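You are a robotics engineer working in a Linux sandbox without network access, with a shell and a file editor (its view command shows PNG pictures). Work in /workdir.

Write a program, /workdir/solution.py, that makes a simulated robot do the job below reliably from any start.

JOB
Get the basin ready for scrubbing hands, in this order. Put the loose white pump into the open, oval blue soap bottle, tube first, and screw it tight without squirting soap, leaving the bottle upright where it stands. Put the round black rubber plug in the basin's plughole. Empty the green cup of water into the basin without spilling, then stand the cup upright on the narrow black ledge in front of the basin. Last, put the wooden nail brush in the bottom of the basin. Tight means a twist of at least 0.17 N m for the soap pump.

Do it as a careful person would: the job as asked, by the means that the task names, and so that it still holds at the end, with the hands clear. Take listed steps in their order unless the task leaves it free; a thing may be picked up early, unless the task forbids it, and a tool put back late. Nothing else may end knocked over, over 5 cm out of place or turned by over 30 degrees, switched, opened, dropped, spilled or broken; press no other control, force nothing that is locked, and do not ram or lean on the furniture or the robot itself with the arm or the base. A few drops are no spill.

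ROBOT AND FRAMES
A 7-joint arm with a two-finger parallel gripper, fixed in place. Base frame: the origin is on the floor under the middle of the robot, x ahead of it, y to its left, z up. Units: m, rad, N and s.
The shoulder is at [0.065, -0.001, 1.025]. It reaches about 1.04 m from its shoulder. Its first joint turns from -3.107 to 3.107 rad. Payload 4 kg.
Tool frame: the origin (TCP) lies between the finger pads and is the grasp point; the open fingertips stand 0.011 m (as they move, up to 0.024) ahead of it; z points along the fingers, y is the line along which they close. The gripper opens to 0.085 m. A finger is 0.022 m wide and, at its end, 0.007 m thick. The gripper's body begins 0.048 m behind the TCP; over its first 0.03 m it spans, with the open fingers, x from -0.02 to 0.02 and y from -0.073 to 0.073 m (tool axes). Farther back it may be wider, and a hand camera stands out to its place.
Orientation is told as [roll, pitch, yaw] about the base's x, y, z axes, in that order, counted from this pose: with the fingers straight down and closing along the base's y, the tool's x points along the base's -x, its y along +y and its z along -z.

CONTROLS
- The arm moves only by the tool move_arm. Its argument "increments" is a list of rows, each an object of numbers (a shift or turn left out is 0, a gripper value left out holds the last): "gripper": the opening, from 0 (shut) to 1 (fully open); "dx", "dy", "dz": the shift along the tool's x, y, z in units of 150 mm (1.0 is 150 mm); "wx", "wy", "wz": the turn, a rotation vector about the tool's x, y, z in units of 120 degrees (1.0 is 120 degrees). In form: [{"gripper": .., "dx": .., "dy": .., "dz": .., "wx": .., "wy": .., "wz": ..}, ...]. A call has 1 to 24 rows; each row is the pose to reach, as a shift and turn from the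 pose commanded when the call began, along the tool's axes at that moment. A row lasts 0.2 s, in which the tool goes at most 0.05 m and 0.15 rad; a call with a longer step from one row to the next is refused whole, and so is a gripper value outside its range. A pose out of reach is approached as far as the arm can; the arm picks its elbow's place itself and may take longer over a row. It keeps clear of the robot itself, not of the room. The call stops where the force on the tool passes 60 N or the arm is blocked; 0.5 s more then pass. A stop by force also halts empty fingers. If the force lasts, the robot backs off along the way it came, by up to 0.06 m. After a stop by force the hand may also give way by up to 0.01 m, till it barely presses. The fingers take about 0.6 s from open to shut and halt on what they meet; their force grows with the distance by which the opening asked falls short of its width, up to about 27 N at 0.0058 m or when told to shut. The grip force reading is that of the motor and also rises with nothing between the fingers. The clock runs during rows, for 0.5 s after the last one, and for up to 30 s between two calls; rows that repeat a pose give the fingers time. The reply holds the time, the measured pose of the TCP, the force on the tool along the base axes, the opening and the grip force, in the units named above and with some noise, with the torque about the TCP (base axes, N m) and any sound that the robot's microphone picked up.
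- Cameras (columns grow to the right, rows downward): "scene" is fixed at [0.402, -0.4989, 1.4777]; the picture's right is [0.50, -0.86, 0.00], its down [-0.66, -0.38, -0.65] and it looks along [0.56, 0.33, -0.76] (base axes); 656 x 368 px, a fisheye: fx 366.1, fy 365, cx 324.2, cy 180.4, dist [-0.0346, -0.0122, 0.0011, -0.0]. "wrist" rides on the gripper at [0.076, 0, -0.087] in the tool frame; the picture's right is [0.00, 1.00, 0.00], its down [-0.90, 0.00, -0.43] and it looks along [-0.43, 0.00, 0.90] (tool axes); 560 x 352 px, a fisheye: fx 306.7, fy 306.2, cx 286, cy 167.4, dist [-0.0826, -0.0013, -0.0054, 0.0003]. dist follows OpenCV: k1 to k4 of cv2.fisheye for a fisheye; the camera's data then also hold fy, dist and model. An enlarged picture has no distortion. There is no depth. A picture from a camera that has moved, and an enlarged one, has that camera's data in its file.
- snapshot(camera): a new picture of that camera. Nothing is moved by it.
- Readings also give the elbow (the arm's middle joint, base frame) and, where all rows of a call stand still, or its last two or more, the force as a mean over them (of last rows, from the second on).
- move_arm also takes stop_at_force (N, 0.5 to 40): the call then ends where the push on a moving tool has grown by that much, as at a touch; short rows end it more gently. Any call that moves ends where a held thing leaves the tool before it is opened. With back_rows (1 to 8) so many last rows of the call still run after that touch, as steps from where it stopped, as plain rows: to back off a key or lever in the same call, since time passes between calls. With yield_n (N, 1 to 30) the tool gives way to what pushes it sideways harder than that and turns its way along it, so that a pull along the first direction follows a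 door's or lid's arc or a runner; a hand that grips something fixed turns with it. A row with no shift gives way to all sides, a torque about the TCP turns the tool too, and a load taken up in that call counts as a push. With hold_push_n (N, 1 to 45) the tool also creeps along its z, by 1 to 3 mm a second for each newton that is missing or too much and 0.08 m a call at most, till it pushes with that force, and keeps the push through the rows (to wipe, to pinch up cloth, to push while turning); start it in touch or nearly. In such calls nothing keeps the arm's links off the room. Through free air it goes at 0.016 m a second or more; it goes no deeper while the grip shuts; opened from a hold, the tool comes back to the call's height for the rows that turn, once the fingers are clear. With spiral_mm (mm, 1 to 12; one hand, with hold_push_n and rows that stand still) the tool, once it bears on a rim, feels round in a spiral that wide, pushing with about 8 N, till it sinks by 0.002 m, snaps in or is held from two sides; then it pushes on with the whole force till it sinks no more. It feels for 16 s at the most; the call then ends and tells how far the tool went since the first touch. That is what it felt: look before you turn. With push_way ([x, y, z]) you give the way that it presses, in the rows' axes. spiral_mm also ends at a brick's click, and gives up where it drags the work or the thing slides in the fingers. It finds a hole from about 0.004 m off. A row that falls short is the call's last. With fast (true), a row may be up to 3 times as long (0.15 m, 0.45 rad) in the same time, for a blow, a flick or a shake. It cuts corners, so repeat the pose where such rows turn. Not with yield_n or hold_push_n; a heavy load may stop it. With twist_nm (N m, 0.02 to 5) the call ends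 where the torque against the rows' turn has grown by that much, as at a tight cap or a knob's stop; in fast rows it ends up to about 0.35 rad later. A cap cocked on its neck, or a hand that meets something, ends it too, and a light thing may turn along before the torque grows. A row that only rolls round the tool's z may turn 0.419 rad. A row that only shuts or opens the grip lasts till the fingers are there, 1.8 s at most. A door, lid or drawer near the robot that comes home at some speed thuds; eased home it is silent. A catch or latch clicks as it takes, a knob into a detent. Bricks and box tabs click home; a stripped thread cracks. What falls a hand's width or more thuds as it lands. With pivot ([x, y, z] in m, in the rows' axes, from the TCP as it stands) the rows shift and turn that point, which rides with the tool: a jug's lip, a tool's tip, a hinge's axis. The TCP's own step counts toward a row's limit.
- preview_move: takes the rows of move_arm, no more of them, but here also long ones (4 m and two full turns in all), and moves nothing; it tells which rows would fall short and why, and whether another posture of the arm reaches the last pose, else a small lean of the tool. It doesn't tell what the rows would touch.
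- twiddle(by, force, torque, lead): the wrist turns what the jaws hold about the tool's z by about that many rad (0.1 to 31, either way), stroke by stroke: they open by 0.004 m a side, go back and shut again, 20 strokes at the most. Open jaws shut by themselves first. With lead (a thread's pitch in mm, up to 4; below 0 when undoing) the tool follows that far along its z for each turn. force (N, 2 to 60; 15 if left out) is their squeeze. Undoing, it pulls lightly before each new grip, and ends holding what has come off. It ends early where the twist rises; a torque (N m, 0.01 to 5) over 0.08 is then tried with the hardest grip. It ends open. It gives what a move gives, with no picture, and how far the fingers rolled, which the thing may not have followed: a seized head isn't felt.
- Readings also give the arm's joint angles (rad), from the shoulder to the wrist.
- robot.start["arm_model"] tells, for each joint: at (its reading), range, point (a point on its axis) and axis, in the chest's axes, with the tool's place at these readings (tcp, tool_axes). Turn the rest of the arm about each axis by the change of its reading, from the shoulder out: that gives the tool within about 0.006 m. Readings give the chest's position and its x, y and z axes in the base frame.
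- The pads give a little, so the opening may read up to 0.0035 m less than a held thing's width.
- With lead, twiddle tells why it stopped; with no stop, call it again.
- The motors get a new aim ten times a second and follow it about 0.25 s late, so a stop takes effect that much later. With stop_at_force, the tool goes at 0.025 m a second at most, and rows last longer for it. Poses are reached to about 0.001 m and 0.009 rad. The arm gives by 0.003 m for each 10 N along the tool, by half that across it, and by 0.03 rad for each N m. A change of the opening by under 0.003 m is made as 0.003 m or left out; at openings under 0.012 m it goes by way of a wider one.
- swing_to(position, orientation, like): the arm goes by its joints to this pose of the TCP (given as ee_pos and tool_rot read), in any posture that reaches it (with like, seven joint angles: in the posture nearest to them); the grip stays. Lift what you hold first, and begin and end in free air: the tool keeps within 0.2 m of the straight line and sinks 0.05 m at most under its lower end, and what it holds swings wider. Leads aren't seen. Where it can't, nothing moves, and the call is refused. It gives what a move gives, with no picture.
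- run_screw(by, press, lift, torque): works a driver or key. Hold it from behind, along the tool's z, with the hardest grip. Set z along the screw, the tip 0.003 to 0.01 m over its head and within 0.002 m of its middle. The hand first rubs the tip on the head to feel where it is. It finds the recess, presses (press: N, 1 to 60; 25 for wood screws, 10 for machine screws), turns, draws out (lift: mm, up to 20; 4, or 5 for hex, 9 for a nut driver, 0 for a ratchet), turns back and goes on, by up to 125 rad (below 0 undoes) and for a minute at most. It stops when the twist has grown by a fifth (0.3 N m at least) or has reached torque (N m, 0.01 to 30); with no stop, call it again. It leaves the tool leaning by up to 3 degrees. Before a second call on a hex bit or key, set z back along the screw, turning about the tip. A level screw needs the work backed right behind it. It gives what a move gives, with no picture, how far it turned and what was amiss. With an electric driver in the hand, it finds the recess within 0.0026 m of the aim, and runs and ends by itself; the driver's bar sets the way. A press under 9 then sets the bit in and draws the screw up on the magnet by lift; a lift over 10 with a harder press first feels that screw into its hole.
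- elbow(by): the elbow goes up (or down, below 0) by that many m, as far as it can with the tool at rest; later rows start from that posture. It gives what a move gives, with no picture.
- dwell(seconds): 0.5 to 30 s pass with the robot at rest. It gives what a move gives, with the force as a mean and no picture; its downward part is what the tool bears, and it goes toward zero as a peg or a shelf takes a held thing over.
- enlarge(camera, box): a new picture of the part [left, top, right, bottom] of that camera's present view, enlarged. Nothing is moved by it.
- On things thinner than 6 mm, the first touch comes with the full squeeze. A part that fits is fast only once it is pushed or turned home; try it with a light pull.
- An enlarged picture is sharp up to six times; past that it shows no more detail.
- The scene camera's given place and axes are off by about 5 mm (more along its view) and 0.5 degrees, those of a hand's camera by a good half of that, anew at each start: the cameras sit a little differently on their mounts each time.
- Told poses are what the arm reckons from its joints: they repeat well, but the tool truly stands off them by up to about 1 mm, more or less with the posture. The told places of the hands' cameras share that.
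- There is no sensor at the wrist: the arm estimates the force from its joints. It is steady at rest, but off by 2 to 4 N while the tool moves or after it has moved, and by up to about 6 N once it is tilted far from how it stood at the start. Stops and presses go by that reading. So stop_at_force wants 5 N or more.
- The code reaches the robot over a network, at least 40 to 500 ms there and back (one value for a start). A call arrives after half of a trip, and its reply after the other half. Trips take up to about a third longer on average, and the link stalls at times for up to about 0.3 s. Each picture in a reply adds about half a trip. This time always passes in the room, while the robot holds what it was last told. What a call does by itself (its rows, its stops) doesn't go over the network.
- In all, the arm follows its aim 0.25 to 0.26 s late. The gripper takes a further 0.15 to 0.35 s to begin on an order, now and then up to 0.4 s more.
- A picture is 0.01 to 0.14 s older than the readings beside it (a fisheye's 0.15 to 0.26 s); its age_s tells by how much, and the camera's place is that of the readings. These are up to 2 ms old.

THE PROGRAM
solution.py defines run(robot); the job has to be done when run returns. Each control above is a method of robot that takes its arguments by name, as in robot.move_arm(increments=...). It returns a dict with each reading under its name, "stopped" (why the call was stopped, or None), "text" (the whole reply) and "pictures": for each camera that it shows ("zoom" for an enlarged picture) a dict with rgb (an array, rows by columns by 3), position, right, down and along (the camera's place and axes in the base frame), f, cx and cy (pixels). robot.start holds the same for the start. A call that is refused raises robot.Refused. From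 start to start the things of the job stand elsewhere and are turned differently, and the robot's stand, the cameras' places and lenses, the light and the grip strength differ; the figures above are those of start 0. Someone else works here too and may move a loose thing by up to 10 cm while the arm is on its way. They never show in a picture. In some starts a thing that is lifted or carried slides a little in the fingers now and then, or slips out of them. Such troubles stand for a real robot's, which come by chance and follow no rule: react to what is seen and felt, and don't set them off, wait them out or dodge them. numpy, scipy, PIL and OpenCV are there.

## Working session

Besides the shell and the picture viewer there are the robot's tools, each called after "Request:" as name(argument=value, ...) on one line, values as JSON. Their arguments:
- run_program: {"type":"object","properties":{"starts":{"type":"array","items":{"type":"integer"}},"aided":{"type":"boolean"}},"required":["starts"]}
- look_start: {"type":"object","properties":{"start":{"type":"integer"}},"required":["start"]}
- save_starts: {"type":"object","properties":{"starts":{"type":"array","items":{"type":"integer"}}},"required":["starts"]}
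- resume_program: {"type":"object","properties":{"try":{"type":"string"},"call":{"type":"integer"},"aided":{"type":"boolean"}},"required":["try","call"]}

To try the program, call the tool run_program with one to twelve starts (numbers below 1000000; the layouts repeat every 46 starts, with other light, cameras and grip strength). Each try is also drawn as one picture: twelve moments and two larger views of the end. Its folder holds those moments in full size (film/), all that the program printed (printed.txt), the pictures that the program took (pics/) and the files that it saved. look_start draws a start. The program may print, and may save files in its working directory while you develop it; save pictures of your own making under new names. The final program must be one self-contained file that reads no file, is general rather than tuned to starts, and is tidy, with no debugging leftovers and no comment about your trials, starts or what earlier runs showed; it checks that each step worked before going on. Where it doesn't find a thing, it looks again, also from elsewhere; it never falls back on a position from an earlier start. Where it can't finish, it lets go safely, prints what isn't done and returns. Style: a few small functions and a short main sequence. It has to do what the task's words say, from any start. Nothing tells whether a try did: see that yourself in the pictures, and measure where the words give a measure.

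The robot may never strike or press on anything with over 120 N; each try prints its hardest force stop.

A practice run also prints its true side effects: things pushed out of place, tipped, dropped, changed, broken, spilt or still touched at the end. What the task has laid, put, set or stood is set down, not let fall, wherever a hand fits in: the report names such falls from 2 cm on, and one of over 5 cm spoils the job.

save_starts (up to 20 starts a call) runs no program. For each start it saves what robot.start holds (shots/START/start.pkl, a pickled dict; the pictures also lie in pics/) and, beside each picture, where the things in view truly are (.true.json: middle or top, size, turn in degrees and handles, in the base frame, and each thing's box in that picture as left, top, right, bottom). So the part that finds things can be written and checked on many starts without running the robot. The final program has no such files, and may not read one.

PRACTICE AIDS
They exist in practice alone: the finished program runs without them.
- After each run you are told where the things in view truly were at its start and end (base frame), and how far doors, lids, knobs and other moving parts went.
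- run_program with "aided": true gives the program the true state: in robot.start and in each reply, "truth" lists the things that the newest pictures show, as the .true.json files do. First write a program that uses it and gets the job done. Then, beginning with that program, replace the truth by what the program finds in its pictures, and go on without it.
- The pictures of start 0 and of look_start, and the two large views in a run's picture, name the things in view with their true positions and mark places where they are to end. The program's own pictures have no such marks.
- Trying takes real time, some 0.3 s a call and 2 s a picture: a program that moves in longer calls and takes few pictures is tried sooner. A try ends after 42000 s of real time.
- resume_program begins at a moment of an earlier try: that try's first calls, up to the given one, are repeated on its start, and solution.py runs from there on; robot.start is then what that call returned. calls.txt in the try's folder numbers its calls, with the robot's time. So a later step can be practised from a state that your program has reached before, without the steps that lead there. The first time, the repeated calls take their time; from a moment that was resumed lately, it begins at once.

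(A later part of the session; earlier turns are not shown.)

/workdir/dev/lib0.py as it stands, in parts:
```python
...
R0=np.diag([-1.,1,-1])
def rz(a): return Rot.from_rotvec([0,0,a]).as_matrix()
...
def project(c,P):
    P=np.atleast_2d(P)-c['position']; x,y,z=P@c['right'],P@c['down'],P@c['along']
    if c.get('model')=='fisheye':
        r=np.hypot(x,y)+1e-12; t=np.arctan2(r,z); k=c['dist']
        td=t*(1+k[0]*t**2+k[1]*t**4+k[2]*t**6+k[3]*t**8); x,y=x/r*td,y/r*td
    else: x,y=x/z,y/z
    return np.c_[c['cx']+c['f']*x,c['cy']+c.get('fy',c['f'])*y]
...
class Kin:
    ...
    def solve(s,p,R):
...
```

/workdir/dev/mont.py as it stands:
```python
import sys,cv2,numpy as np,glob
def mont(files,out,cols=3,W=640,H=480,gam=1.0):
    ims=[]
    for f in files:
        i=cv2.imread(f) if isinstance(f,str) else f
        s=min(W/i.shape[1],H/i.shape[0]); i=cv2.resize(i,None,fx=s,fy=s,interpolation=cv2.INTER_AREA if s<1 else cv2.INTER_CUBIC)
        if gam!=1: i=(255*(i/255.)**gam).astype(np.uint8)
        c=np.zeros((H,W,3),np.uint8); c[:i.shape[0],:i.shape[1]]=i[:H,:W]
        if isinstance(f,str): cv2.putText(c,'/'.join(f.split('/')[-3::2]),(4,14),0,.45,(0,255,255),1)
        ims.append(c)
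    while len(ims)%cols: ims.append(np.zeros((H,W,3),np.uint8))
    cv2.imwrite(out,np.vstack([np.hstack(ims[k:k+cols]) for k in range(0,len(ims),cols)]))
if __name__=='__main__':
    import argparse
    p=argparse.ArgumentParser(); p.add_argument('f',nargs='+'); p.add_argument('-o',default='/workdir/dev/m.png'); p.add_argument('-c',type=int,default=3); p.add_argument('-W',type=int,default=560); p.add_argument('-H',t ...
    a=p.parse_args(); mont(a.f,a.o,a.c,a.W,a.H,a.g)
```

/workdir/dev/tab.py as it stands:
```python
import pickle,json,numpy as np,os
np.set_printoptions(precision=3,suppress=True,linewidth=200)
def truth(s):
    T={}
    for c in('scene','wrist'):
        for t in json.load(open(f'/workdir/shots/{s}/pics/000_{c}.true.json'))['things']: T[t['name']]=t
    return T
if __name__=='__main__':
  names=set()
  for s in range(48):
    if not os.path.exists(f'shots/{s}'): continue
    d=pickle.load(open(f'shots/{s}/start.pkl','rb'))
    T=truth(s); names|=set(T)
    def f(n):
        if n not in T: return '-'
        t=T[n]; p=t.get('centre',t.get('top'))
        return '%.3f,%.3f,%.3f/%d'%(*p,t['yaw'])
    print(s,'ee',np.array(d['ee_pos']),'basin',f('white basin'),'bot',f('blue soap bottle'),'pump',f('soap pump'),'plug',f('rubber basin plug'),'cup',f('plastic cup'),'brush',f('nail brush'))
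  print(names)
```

Request:
run_program(starts=[1], aided=true)

```text
start 1: the program crashed; ended at 39 s after 28 calls; force stops 0; side effects: none; picture: runs/006_start1/film.png
truly, at the start (base frame, m): blue soap bottle middle [0.254, 0.334, 0.805], turned -51.0 degrees; rubber basin plug middle [0.39, 0.233, 0.763], turned -177.0 degrees; plughole top [0.419, 0.514, 0.772], turned -45.0 degrees; plastic cup middle [0.598, -0.011, 0.794], turned 35.0 degrees; white basin middle [0.421, 0.52, 0.808], turned -45.0 degrees; basin ledge top [0.249, 0.348, 0.744], turned -45.0 degrees; nail brush middle [0.153, 0.439, 0.761], turned -49.0 degrees; basin top [0.421, 0.52, 0.78], turned -45.0 degrees; soap pump head middle [0.328, 0.243, 0.755], slid to -0.0 (shut 0.0, open 0.011); soap pump middle [0.3, 0.32, 0.758], turned 26.0 degrees
truly, at the end (base frame, m): blue soap bottle middle [0.254, 0.334, 0.805], turned -51.0 degrees; rubber basin plug middle [0.39, 0.233, 0.763], turned -177.0 degrees; plughole top [0.419, 0.514, 0.772], turned -45.0 degrees; plastic cup middle [0.598, -0.011, 0.794], turned 35.0 degrees; white basin middle [0.421, 0.52, 0.808], turned -45.0 degrees; basin ledge top [0.249, 0.348, 0.744], turned -45.0 degrees; nail brush middle [0.153, 0.439, 0.761], turned -49.0 degrees; basin top [0.421, 0.52, 0.78], turned -45.0 degrees; soap pump head middle [0.328, 0.243, 0.755], slid to -0.0 (shut 0.0, open 0.011); soap pump middle [0.3, 0.32, 0.758], turned 26.0 degrees
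truly, parts that move: soap pump head slides from 0 (shut) to 11 (open) mm: -0 at the start, -0 to -0 on the way, -0 at the end; tap knob turns from 0 (shut) to 90 (open) degrees: 0 at the start, 0 to 0 on the way, 0 at the end
 [4.189, -2.618]"]
grip t 14.4 p [0.4    0.1501 1.1998] q [-0.342  0.295 -1.115  1.176  0.278  1.819  0.888] F [ 0.   1.2 -0.5] M [-0.17, 0.08, 0.25] w 0.0853 0.1 stop None []
     ['mean force: [0.04, 1.19, -0.45]', "joints allow a turn about the tool's z of: [4.189, -2.618]"]
ik [ 1.0468  0.1374 -0.1114  2.0337  0.8213  0.3617 -1.0549] 9.300663554414866e-06
swing t 20.9 p [0.3382 0.438  1.0384] q [ 1.045  0.138 -0.115  2.03   0.819  0.365 -1.054] F [ 2.9  0.1 -1.6] M [0.3, 0.3, 0.22] w 0.0853 0.0 stop None []
ik [-0.2469  1.1513 -0.0593  1.3524 -0.7146  1.8592  2.6892] 2.606392164597865e-06
swing t 32.9 p [0.4358 0.1238 0.8925] q [-0.272  1.154 -0.112  1.351 -0.688  1.836  2.663] F [ 3.  -1.5 -0.5] M [0.14, 0.23, 0.17] w 0.0853 0.1 stop None []
go t 35.7 p [0.436  0.1236 1.0427] q [-0.424  0.932 -0.403  1.346 -0.668  1.913  2.339] F [ 3.  -1.9  0. ] M [0.17, 0.02, 0.17] w 0.0853 0.1 stop None []
     ["joints allow a turn about the tool's z of: [5.411, -2.269]"]
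ik [ 0.0211 -0.6642 -0.7127  2.4507 -1.0363  0.7235  0.4618] 0.0773319379989955
refused it found no way there; nothing moved
go t 37.9 p [0.4365 0.1231 1.1431] q [-0.565  0.878 -0.737  1.241 -0.653  1.943  2.018] F [ 2.9 -1.  -0.5] M [0.11, 0.02, 0.01] w 0.0853 0.1 stop None []
     ["joints allow a turn about the tool's z of: [5.061, -2.443]"]
ik [-1.3282 -0.3606 -1.2721  2.4507  0.9786 -0.1893 -1.1061] 0.10548807120167238
refused it found no way there; nothing moved
Traceback (most recent call last):
  File "solution.py", line 118, in run
    zoom_at(a,c,W(.5,-.25,.8),.08)
    ~~~~~~~^^^^^^^^^^^^^^^^^^^^^^^
  File "solution.py", line 54, in zoom_at
    return a.zoom([max(0,u[0]-h*W/H),max(0,u[1]-h),min(W,u[0]+h*W/H),min(H,u[1]+h)],cam)
           ~~~~~~^^^^^^^^^^^^^^^^^^^^^^^^^^^^^^^^^^^^^^^^^^^^^^^^^^^^^^^^^^^^^^^^^^^^^^^
  File "solution.py", line 43, in zoom
    def zoom(s,box,c='wrist'): return s.r.enlarge(camera=c,box=[int(b) for b in box])['pictures']['zoom']
                                      ~~~~~~~~~~~^^^^^^^^^^^^^^^^^^^^^^^^^^^^^^^^^^^^
Refused: 436 is not a number from 0 to 352
```

```bash
cd /workdir; head -20 runs/006_start1/printed.txt; ls runs/006_start1/pics/*.png; python3 dev/mont.py runs/006_start1/pics/*zoom.png -H 560 -c 4 -g 0.6 -W 500 -H 500
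```

```text
start t 0.0 p [0.4003 0.1506 1.1228] q [-0.346  0.253 -0.995  1.438  0.211  1.562  2.506] F [0. 0. 0.] M [0.0, 0.0, 0.0] w 0.0853 0.1 stop None ['scene', 'wrist']
go t 1.2 p [0.3998 0.1504 1.2001] q [-0.279  0.265 -0.991  1.173  0.227  1.813  2.505] F [0.1 0.8 0. ] M [-0.25, -0.08, 0.01] w 0.0853 0.1 stop None []
     ["joints allow a turn about the tool's z of: [5.76, -1.047]"]
go t 4.2 p [0.3992 0.1502 1.1985] q [-0.375  0.672 -1.866  1.178  0.737  2.049  3.056] F [1.3 0.8 1.6] M [-0.04, 0.15, 0.11] w 0.0853 0.0 stop None []
     ['out of reach, approached as far as the arm can: row 10 (row 10: joint 6, 7 at its end (1 is at the shoulder); short by 0.002 m and 0.122 rad)', "joints allow a turn about the tool's z of: [6.283, 0.0]"]
go t 5.3 p [0.3985 0.1497 1.198 ] q [-0.379  0.674 -1.871  1.185  0.737  2.049  3.067] F [1.6 1.3 0.6] M [-0.11, 0.22, 0.13] w 0.0853 0.1 stop None []
     ['out of reach, approached as far as the arm can: row 1 (row 1: joint 6, 7 at its end (1 is at the shoulder); short by 0.001 m and 0.122 rad)', "joints allow a turn about the tool's z of: [6.283, 0.0]"]
grip t 7.0 p [0.3979 0.1506 1.1978] q [-0.377  0.674 -1.869  1.185  0.737  2.049  3.065] F [0.9 0.9 0.3] M [-0.14, 0.25, 0.17] w 0.0296 0.1 stop None []
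     ['mean force: [0.92, 0.96, 0.28]', "joints allow a turn about the tool's z of: [6.283, 0.0]"]
go t 12.3 p [0.4    0.1502 1.1998] q [-0.34   0.295 -1.114  1.176  0.278  1.819  0.887] F [ 0.1  1.2 -0.5] M [-0.16, 0.08, 0.24] w 0.0296 0.1 stop None []
     ["joints allow a turn about the tool's z of: [4.189, -2.618]"]
grip t 14.4 p [0.4    0.1501 1.1998] q [-0.342  0.295 -1.115  1.176  0.278  1.819  0.888] F [ 0.   1.2 -0.5] M [-0.17, 0.08, 0.25] w 0.0853 0.1 stop None []
     ['mean force: [0.04, 1.19, -0.45]', "joints allow a turn about the tool's z of: [4.189, -2.618]"]
ik [ 1.0468  0.1374 -0.1114  2.0337  0.8213  0.3617 -1.0549] 9.300663554414866e-06
swing t 20.9 p [0.3382 0.438  1.0384] q [ 1.045  0.138 -0.115  2.03   0.819  0.365 -1.054] F [ 2.9  0.1 -1.6] M [0.3, 0.3, 0.22] w 0.0853 0.0 stop None []
ik [-0.2469  1.1513 -0.0593  1.3524 -0.7146  1.8592  2.6892] 2.606392164597865e-06
swing t 32.9 p [0.4358 0.1238 0.8925] q [-0.272  1.154 -0.112  1.351 -0.688  1.836  2.663] F [ 3.  -1.5 -0.5] M [0.14, 0.23, 0.17] w 0.0853 0.1 stop None []
go t 35.7 p [0.436  0.1236 1.0427] q [-0.424  0.932 -0.403  1.346 -0.668  1.913  2.339] F [ 3.  -1.9  0. ] M [0.17, 0.02, 0.17] w 0.0853 0.1 stop None []
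     ["joints allow a turn about the tool's z of: [5.411, -2.269]"]
ik [ 0.0211 -0.6642 -0.7127  2.4507 -1.0363  0.7235  0.4618] 0.0773319379989955
runs/006_start1/pics/000_scene.png
runs/006_start1/pics/000_wrist.png
runs/006_start1/pics/002_zoom.png
runs/006_start1/pics/004_zoom.png
runs/006_start1/pics/007_zoom.png
runs/006_start1/pics/009_zoom.png
runs/006_start1/pics/012_zoom.png
runs/006_start1/pics/013_wrist.png
runs/006_start1/pics/017_wrist.png
runs/006_start1/pics/018_zoom.png
runs/006_start1/pics/021_wrist.png
runs/006_start1/pics/022_zoom.png
runs/006_start1/pics/023_zoom.png
runs/006_start1/pics/024_zoom.png
runs/006_start1/pics/027_wrist.png
runs/006_start1/pics/028_zoom.png
runs/006_start1/pics/032_wrist.png
```

View /workdir/dev/m.png

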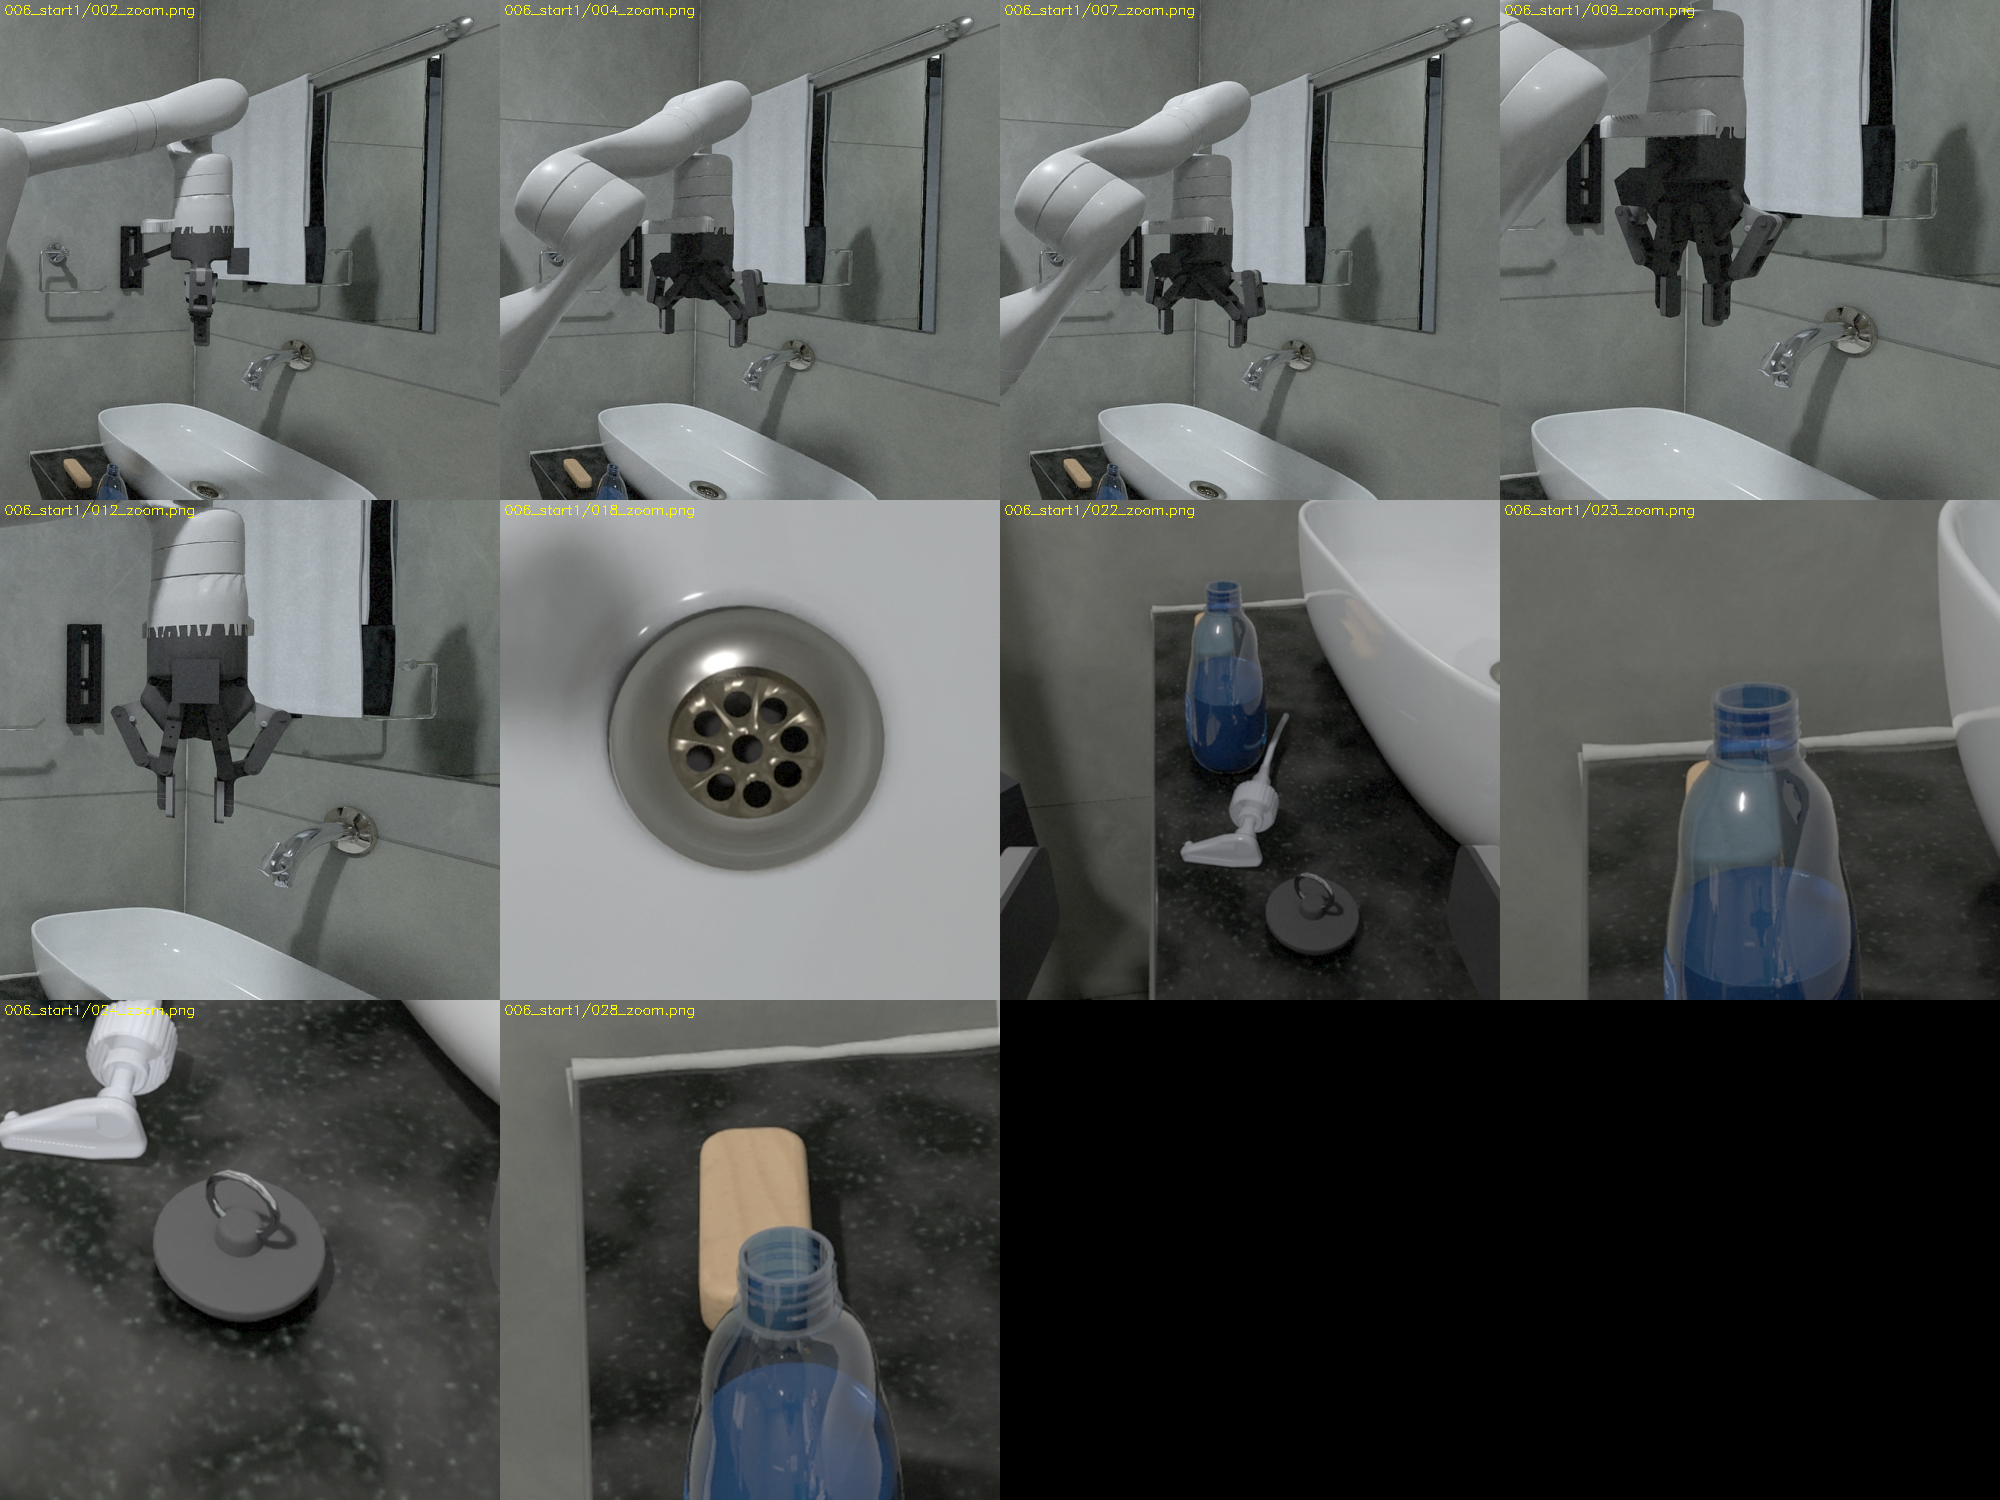

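```bash
cd /workdir; cat > dev/pic.py <<'E'
import json,cv2,numpy as np
from lib0 import *
def load(f):
    c=json.load(open(f[:-4]+'.json'))
    c={k:(np.array(v) if isinstance(v,list) else v) for k,v in c.items()}
    c['rgb']=cv2.imread(f)[:,:,::-1].copy(); return c
def ortho(c,O,ex,ey,xr,yr,res,gam=.6,grid=.01):
    xs=np.arange(xr[0],xr[1],res); ys=np.arange(yr[1],yr[0],-res)
    X,Y=np.meshgrid(xs,ys); P=np.array(O)+X.reshape(-1,1)*np.array(ex)+Y.reshape(-1,1)*np.array(ey)
    u=project(c,P).reshape(*X.shape,2).astype(np.float32)
    im=cv2.remap(c['rgb'],u[...,0],u[...,1],cv2.INTER_CUBIC)[:,:,::-1]
    im=(255*(im/255.)**gam).astype(np.uint8).copy(); g=im.copy()
    if grid:
        for x in np.arange(np.ceil(xr[0]/grid)*grid,xr[1],grid):
            k=int(round((x-xr[0])/res)); cv2.line(g,(k,0),(k,9999),(0,255,255),1)
        for y in np.arange(np.ceil(yr[0]/grid)*grid,yr[1],grid):
            k=int(round((yr[1]-y)/res)); cv2.line(g,(0,k),(9999,k),(0,255,255),1)
        im=cv2.addWeighted(im,.8,g,.2,0)
        for x in np.arange(np.ceil(xr[0]/grid/2)*grid*2,xr[1],grid*2): cv2.putText(im,'%d'%round(x*1000),(int((x-xr[0])/res)-8,10),0,.35,(0,0,255),1)
        for y in np.arange(np.ceil(yr[0]/grid/2)*grid*2,yr[1],grid*2): cv2.putText(im,'%d'%round(y*1000),(0,int((yr[1]-y)/res)+3),0,.35,(0,0,255),1)
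    return im
E
cd dev; python3 -c "
from pic import *
from mont import mont
r='../runs/006_start1/pics/'
a=ortho(load(r+'002_zoom.png'),[.4,.15,1.2],[1,0,0],[0,0,1],(-.13,.1),(-.04,.22),.0004)
b=ortho(load(r+'012_zoom.png'),[.4,.15,1.2],[1,0,0],[0,0,1],(-.1,.1),(-.04,.22),.0004)
c=load('../runs/005_start1/pics/006_zoom.png')
ax=np.array([-.44,.9,0]); 
p=ortho(c,[.3,.32,.758],[.9,.44,0],-ax,(-.06,.04),(-.08,.1),.00028,1)
mont([a,b,p],'m.png',3,580,650)
"
```

```text
(no output)
```

View /workdir/dev/m.png

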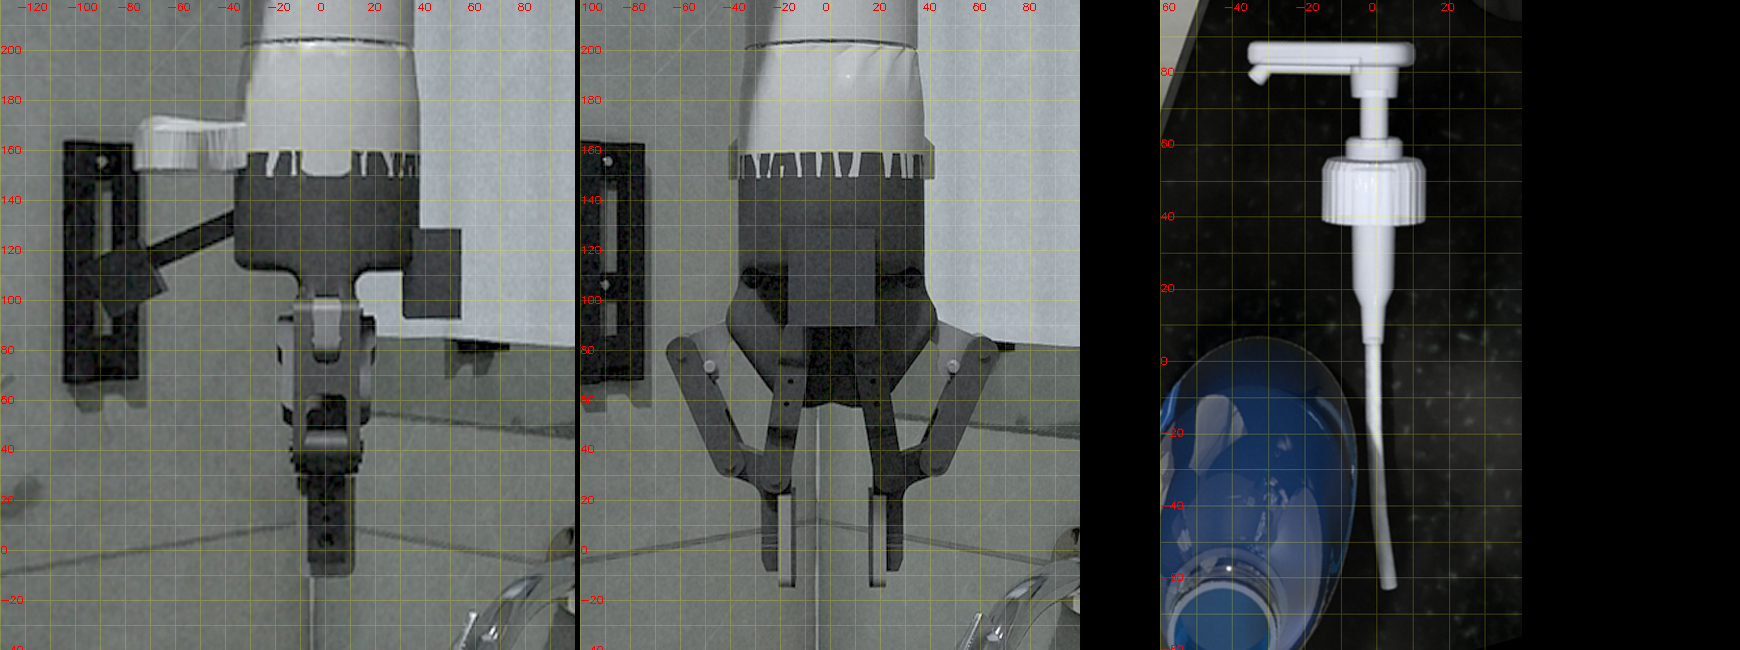

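```bash
cd /workdir/dev; cat > room.py <<'E'
from pic import *
from mont import mont
import os; os.chdir('/workdir')
from tab import truth
def bf(s):
    b=truth(s)['white basin']; B=rz(np.radians(b['yaw'])); return np.array([*b['centre'][:2],0]),B
if __name__=='__main__':
  O,B=bf(7); c=load('shots/7/pics/000_wrist.png')
  a=ortho(c,O+[0,0,.744],B[:,0],B[:,1],(-.4,.75),(-.6,.3),.0012,.6,.05)
  O,B=bf(6); c=load('shots/6/pics/000_scene.png')
  b=ortho(c,O+[0,0,.744],B[:,0],B[:,1],(-.4,.75),(-.6,.3),.0012,.6,.05)
  d=ortho(c,O+[0,0,.873],B[:,0],B[:,1],(-.4,.75),(-.6,.3),.0012,.6,.05)
  O,B=bf(5); c=load('shots/5/pics/000_scene.png')
  e=ortho(c,O+[0,0,.744],B[:,0],B[:,1],(-.2,.95),(-.6,.3),.0012,.6,.05)
  mont([a,b,d,e],'dev/m.png',2,960,750)
E
python3 room.py
```

```text
(no output)
```

View /workdir/dev/m.png

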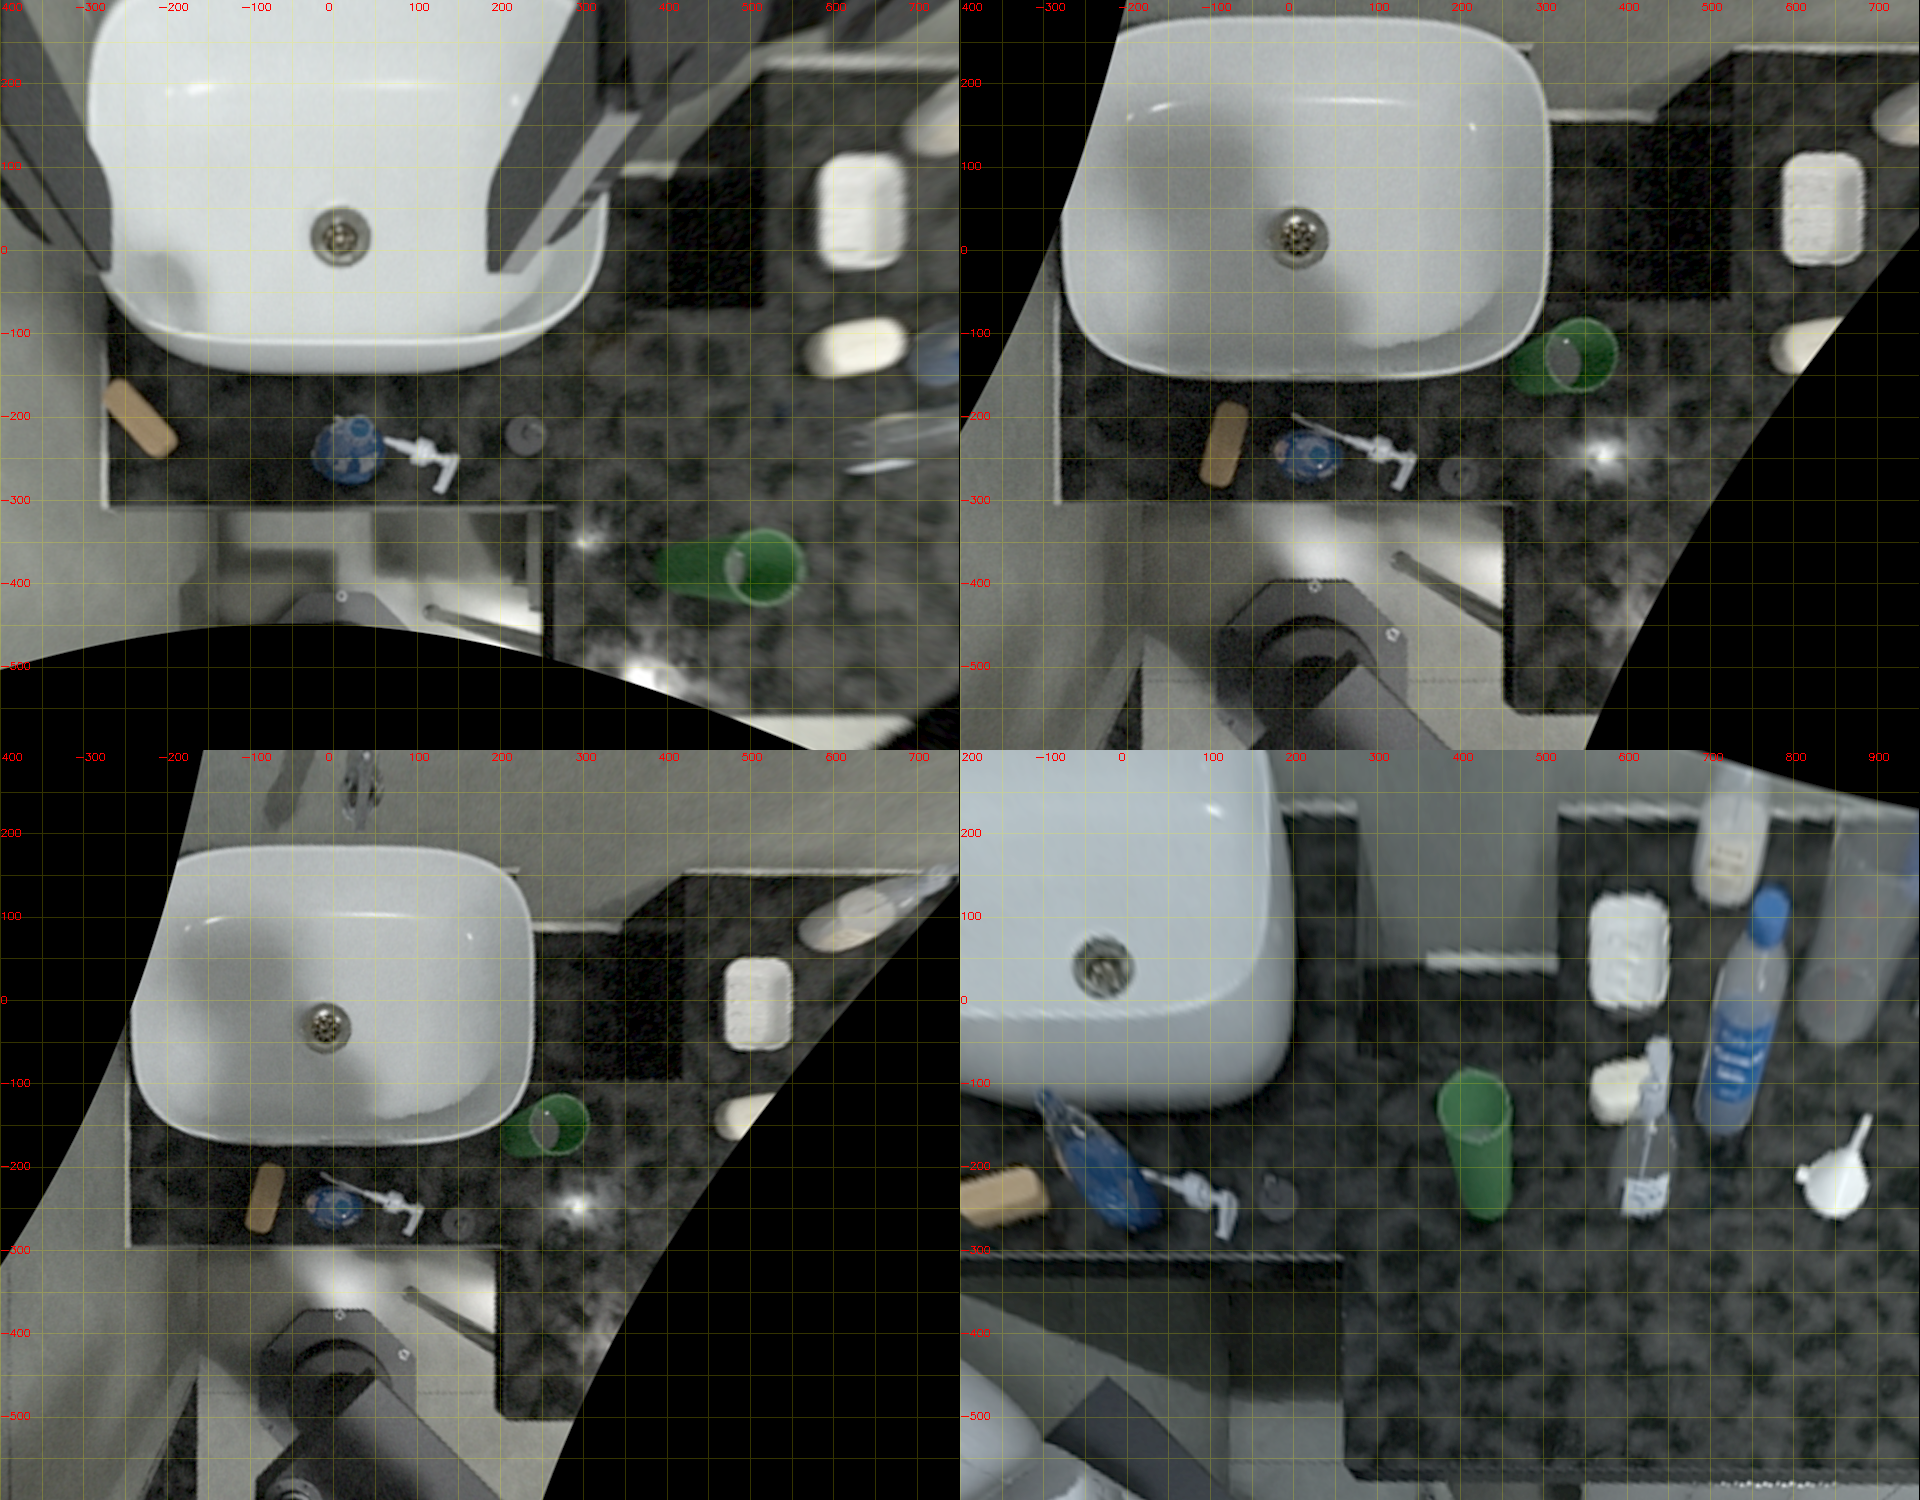

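```bash
cd /workdir/dev; cat > room2.py <<'E'
from room import *
ims=[]
for s in (1,44,8):
  O,B=bf(s); c=load(f'shots/{s}/pics/000_scene.png')
  ims.append(ortho(c,O-.275*B[:,0],B[:,1],[0,0,1],(-.9,.3),(.7,1.7),.002,.6,.05))
for s in (13,11,4):
  O,B=bf(s); c=load(f'shots/{s}/pics/000_scene.png')
  ims.append(ortho(c,O+.225*B[:,1],B[:,0],[0,0,1],(-.35,.85),(.7,1.7),.002,.6,.05))
mont(ims,'dev/m.png',3,600,500)
E
python3 room2.py
```

```text
(no output)
```

View /workdir/dev/m.png

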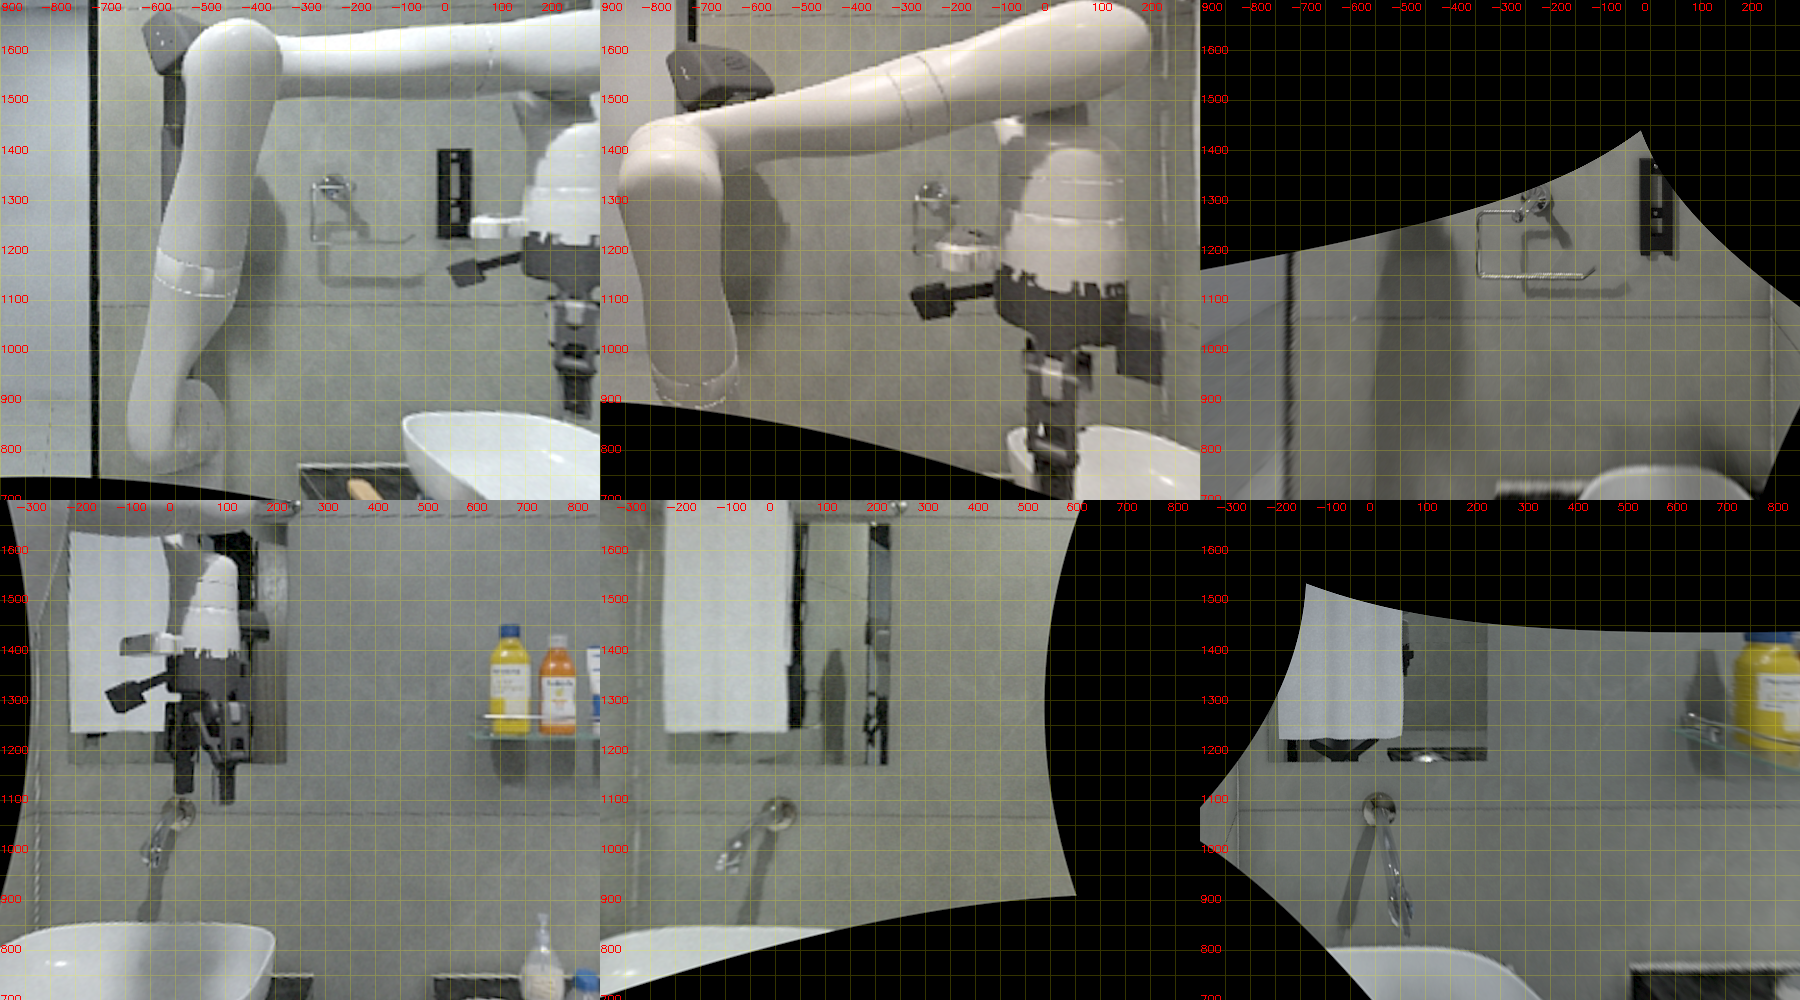

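```bash
cd /workdir; cat > dev/core1.py <<'E'
import numpy as np, cv2, pickle, time
from scipy.spatial.transform import Rotation
np.set_printoptions(precision=4,suppress=True,linewidth=200)
X, Y, Z = np.eye(3)
FINGERS_DOWN = np.diag([-1., 1., -1.])
TOP, RIM = .744, .873
def unit(v): return np.asarray(v, float) / np.linalg.norm(v)
def turn(axis, angle): return Rotation.from_rotvec(np.asarray(axis, float) * angle).as_matrix()
def heading(a): return np.array([np.cos(a), np.sin(a), 0.])
def axes(z, x):
    z = unit(z); x = unit(x - z * np.dot(z, x)); return np.c_[x, np.cross(z, x), z]
def between(a, b, shares):
    w = Rotation.from_matrix(b[1] @ a[1].T).as_rotvec()
    return [(a[0] + (b[0] - a[0]) * s, turn(w, s) @ a[1]) for s in shares]
def shifted(pose, by): return pose[0] + by, pose[1]

class Arm:
    def __init__(self, robot):
        self.robot = robot; self.reply = robot.start
        self.use_frame(np.zeros(3), np.eye(3))
    def use_frame(self, origin, basis):
        self.origin, self.basis = origin, basis
        start = self.robot.start; model = start['arm_model']
        chest = basis.T @ np.transpose(start['chest axes']); at = basis.T @ (start['chest position'] - origin)
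        self.zero, self.limits = np.array(model['at']), np.array(model['range'])
        self.points = model['point'] @ chest.T + at
        self.shafts = np.array([unit(chest @ a) for a in model['axis']])
        self.tool = chest @ model['tcp'] + at, Rotation.from_matrix(chest @ np.transpose(model['tool_axes'])).as_matrix()
        self.read(self.reply)
    def read(self, r, tag=''):
        self.reply = r
        self.p = self.basis.T @ (r['ee_pos'] - self.origin)
        self.R = self.basis.T @ Rotation.from_euler('xyz', r['tool_rot']).as_matrix() @ FINGERS_DOWN
        self.q = np.array(r['joint angles']); self.width = r['gripper_width']
        self.force = self.basis.T @ r['wrist_force']; self.moment=self.basis.T @ r['moment']
        if tag:
            extra=[l for l in r['text'].split('\n') if l.split(':')[0] not in('t','ee_pos','tool_rot','wrist_force','moment','gripper_width','gripper_force','joint angles','elbow','chest position','chest axes',"joints allow a turn about the tool's z of",'mean force','truth')]
            print(tag,'t',r['t'],'p',self.p,'q',self.q.round(2),'F',self.force.round(1),'M',self.moment.round(2),'w',self.width,r['gripper_force'],r['stopped'] or '',extra or '')
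        return r
    @property
    def pose(self): return self.p, self.R
    def forward(self, q):
        n = len(q); R = np.tile(np.eye(3), (n, 1, 1)); t = np.zeros((n, 3)); points, shafts = np.zeros((2, n, 7, 3))
        for i in range(7):
            points[:, i], shafts[:, i] = R @ self.points[i] + t, R @ self.shafts[i]
            R = R @ Rotation.from_rotvec(np.outer(q[:, i] - self.zero[i], self.shafts[i])).as_matrix()
            t = points[:, i] - R @ self.points[i]
        return R @ self.tool[0] + t, R @ self.tool[1], points, shafts
    def inverse(self, p, R, q, rounds):
        q = q.copy(); free = [0, 1, 3, 4, 5, 6]
        for _ in range(rounds):
            at, rot, points, shafts = self.forward(q)
            miss = np.c_[p - at, .3 * Rotation.from_matrix(R @ rot.transpose(0, 2, 1)).as_rotvec()]
            size = np.linalg.norm(miss, axis=1)
            J = np.concatenate([np.cross(shafts, at[:, None] - points), .3 * shafts], axis=2)[:, free]
            step = np.linalg.solve(J @ J.transpose(0, 2, 1) + 1e-4 * np.eye(6), J @ miss[..., None])[..., 0]
            q[:, free] += step / np.maximum(1, 2 * np.abs(step).max(axis=1))[:, None]
        return q, size
    def postures(self, p, R):
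        """Elbow-up joint angles with the wrist bent down."""
        w = (p - .31 * R[:, :, 2] - self.points[1]) @ self.basis.T
        far = np.clip(np.linalg.norm(w, axis=1), .15, .73); az = np.arctan2(w[:, 1], w[:, 0])
        q = np.zeros((len(p), 7)); q[:, 0] = az
        q[:, 3] = np.arccos((far ** 2 - .42 ** 2 - .314 ** 2) / (2 * .42 * .314))
        q[:, 1] = np.arctan2(np.hypot(w[:, 0], w[:, 1]), w[:, 2]) - np.arcsin(.314 * np.sin(q[:, 3]) / far)
        _, rot, _, shafts = self.forward(q)
        e = Rotation.from_matrix(rot.transpose(0, 2, 1) @ R).as_euler('ZYZ')
        q[:, 4:] = e * SG
        q, miss = self.inverse(p, R, q, 6)
        return (q + np.pi) % (2 * np.pi) - np.pi, miss
    def rows(self, poses, width=None):
        out = []
        for p, R in poses:
            shift = self.R.T @ (p - self.p) / .15
            spin = Rotation.from_matrix(self.R.T @ R).as_rotvec() / np.radians(120)
            out.append(dict(zip(('dx', 'dy', 'dz', 'wx', 'wy', 'wz'), map(float, np.r_[shift, spin]))))
            if width is not None: out[-1]['gripper'] = float(min(1, width / .085))
        return out
    def line(self, pose, step=.03, spin=.12, width=None, hold=0, **opts):
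        angle = Rotation.from_matrix(pose[1] @ self.R.T).magnitude()
        n = int(max(np.linalg.norm(pose[0] - self.p) / step, angle / spin)) + 1
        poses = between(self.pose, pose, np.arange(1, n + 1) / n) + [pose] * hold
        for i in range(0, len(poses), 22):
            r = self.read(self.robot.move_arm(increments=self.rows(poses[i:i + 22], width), **opts), 'line')
            if r['stopped']: break
        return r
    def grip(self, width): return self.read(self.robot.move_arm(increments=[{'gripper': float(min(1, width / .085))}]), 'grip')
    def swing(self, pose, q=None):
        if q is None: q, miss = self.postures(pose[0][None], pose[1][None]); q = q[0]; print('  ik', q.round(2), miss)
        rpy = Rotation.from_matrix(self.basis @ pose[1] @ FINGERS_DOWN.T).as_euler('xyz')
        return self.read(self.robot.swing_to(position=(self.basis @ pose[0] + self.origin).tolist(), orientation=rpy.tolist(), like=q.tolist()), 'swing')
    def conv(self, c):
        c = dict(c); c['position'] = self.basis.T @ (c['position'] - self.origin)
        for k in ('right', 'down', 'along'): c[k] = self.basis.T @ c[k]
        return c
    def snap(self, cam='wrist'):
        r = self.robot.snapshot(camera=cam); self.truth(r); return self.conv(r['pictures'][cam])
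    def zoom(self, c, P, rad, cam='wrist'):
        u = project(c, P)[0]; h = c['f'] * rad / np.linalg.norm(P - c['position']); H, W = c['rgb'].shape[:2]
        u = np.clip(u, 5, [W - 5, H - 5])
        return self.conv(self.robot.enlarge(camera=cam, box=[int(b) for b in (max(0, u[0] - h), max(0, u[1] - h), min(W, u[0] + h), min(H, u[1] + h))])['pictures']['zoom'])
    T = {}
    def truth(self, r, show=()):
        tr = r.get('truth') or []
        if isinstance(tr, dict): tr = tr.get('things', [])
        for t in tr:
            t = dict(t); t['p'] = self.basis.T @ (t.get('centre', t.get('top')) - self.origin); t['t'] = r.get('t')
            if 'yaw' in t: t['a'] = np.radians(t['yaw']) - np.arctan2(self.basis[1, 0], self.basis[0, 0])
            self.T[t['name']] = t
    def show(self, *names):
        for n in names:
            t = self.T.get(n); print('   T', n, t and (t['t'], t['p'], t.get('yaw'), t.get('tilt'), t.get('now'), t.get('axis')))
SG = np.array([1, 1, 1])
def project(c,P):
    P=np.atleast_2d(P)-c['position']; x,y,z=P@c['right'],P@c['down'],P@c['along']
    if c.get('model')=='fisheye':
        r=np.hypot(x,y)+1e-12; t=np.arctan2(r,z); k=c['dist']
        td=t*(1+k[0]*t**2+k[1]*t**4+k[2]*t**6+k[3]*t**8); x,y=x/r*td,y/r*td
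    else: x,y=x/z,y/z
    return np.c_[c['cx']+c['f']*x,c['cy']+c.get('fy',c['f'])*y]
CAM=np.array([.076,0,-.087]); CAMZ=np.array([-.43,0,.90])
def view_pose(P,d,dist,side):
    Rc=axes(d,side); Rt=Rc@axes(CAMZ,X).T
    return np.array(P)-unit(d)*dist-Rt@CAM,Rt
E
cd dev; cat > t1.py <<'E'
from core1 import *
from tab import truth
class Rb: pass
def arm_for(s):
    r=Rb(); r.start=pickle.load(open(f'/workdir/shots/{s}/start.pkl','rb')); a=Arm(r)
    b=truth(s)['white basin']; a.use_frame(np.array([*b['centre'][:2],0]),turn(Z,np.radians(b['yaw']))); return a
if __name__=='__main__':
    a=arm_for(1)
    q=np.array([[.3,.5,0,1.5,0,0,0]]); _,R0,_,_=a.forward(q); print(R0)
    for k in(4,5,6):
        qq=q.copy(); qq[0,k]=.3; print(Rotation.from_matrix(R0[0].T@a.forward(qq)[1][0]).as_rotvec())
E
python3 t1.py
```

```text
[[[ 0.194  0.884  0.424]
  [ 0.368 -0.467  0.804]
  [ 0.909 -0.    -0.416]]]
[ 0.   0.  -0.3]
[-0.  -0.3 -0. ]
[ 0.  -0.  -0.3]
```

```bash
cd /workdir; sed -i 's/q\[:, 4:\] = e \* SG/q[:, 4:] = [np.pi, 0, np.pi] + e * [-1, 1, -1]/' dev/core1.py
cat > dev/e3.py <<'E'
def setup(robot):
    a=Arm(robot); a.truth(robot.start)
    b=a.T['white basin']; a.use_frame(np.array([*b['centre'][:2],0]),turn(Z,np.radians(b['yaw']))); a.T={}; a.truth(robot.start); return a
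PUMP=('soap pump','soap pump head','blue soap bottle')
def run(robot):
    a=setup(robot)
    a.swing((np.array([.1,-.2,1.1]),axes(-Z,Y))); c=a.snap(); a.show(*PUMP)
    ax=unit([-.947,.325,0]); collar=np.array([.056,-.227,.7585])-.047*ax
    th=np.radians(40); R=axes(ax*np.sin(th)-Z*np.cos(th),Z)
    G=(collar-R@[.003,0,.0145],R)
    a.swing(shifted(G,-R[:,2]*.06+Z*.1)); a.line(shifted(G,-R[:,2]*.06),width=.05); a.snap()
    a.line(G,step=.01,hold=1,stop_at_force=8); a.grip(0); c=a.snap(); a.show(*PUMP)
    a.line(shifted(G,Z*.03-ax*.0),step=.01); a.line(shifted(G,Z*.27+.04*X)); a.snap();  a.show(*PUMP)
    R1=turn(R[:,2],-1.5)@R
    a.line((a.p,R1),spin=.14)
    R2=axes(heading(np.radians(150))*np.cos(th)-Z*np.sin(th),-Z)
    a.line((a.p,R2),spin=.14); c=a.snap(); a.show(*PUMP)
    neck=a.T['blue soap bottle']['p']*[1,1,0]+Z*.866
    side=R2.T@(R2[:,1]); 
    tip=np.array([.003,0,.0145])+R.T@(ax*.11+.004*np.cross(ax,Z))
    print('tip',R2@tip)
    a.line((neck+Z*.015-R2@tip,R2),hold=2); c=a.snap(); a.show(*PUMP); a.zoom(c,neck+Z*.05,.07)
    a.line((neck-Z*.015-R2@tip,R2),stop_at_force=6); c=a.snap(); a.show(*PUMP)
    col=np.array([.003,0,.0145])
    a.line((neck+Z*.05-R2@col,R2),stop_at_force=6); c=a.snap(); a.show(*PUMP); a.zoom(c,neck+Z*.02,.05)
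    a.line((neck+Z*.0-R2@col,R2),step=.003,stop_at_force=5); c=a.snap(); a.show(*PUMP); a.zoom(c,neck,.04)
    a.grip(.05); c=a.snap(); a.show(*PUMP); a.zoom(c,neck,.04)
    a.line(shifted(a.pose,-R2[:,2]*.08)); c=a.snap(); a.show(*PUMP); a.zoom(c,neck,.04)
E
cat dev/core1.py dev/e3.py > solution.py
```

```text
(no output)
```

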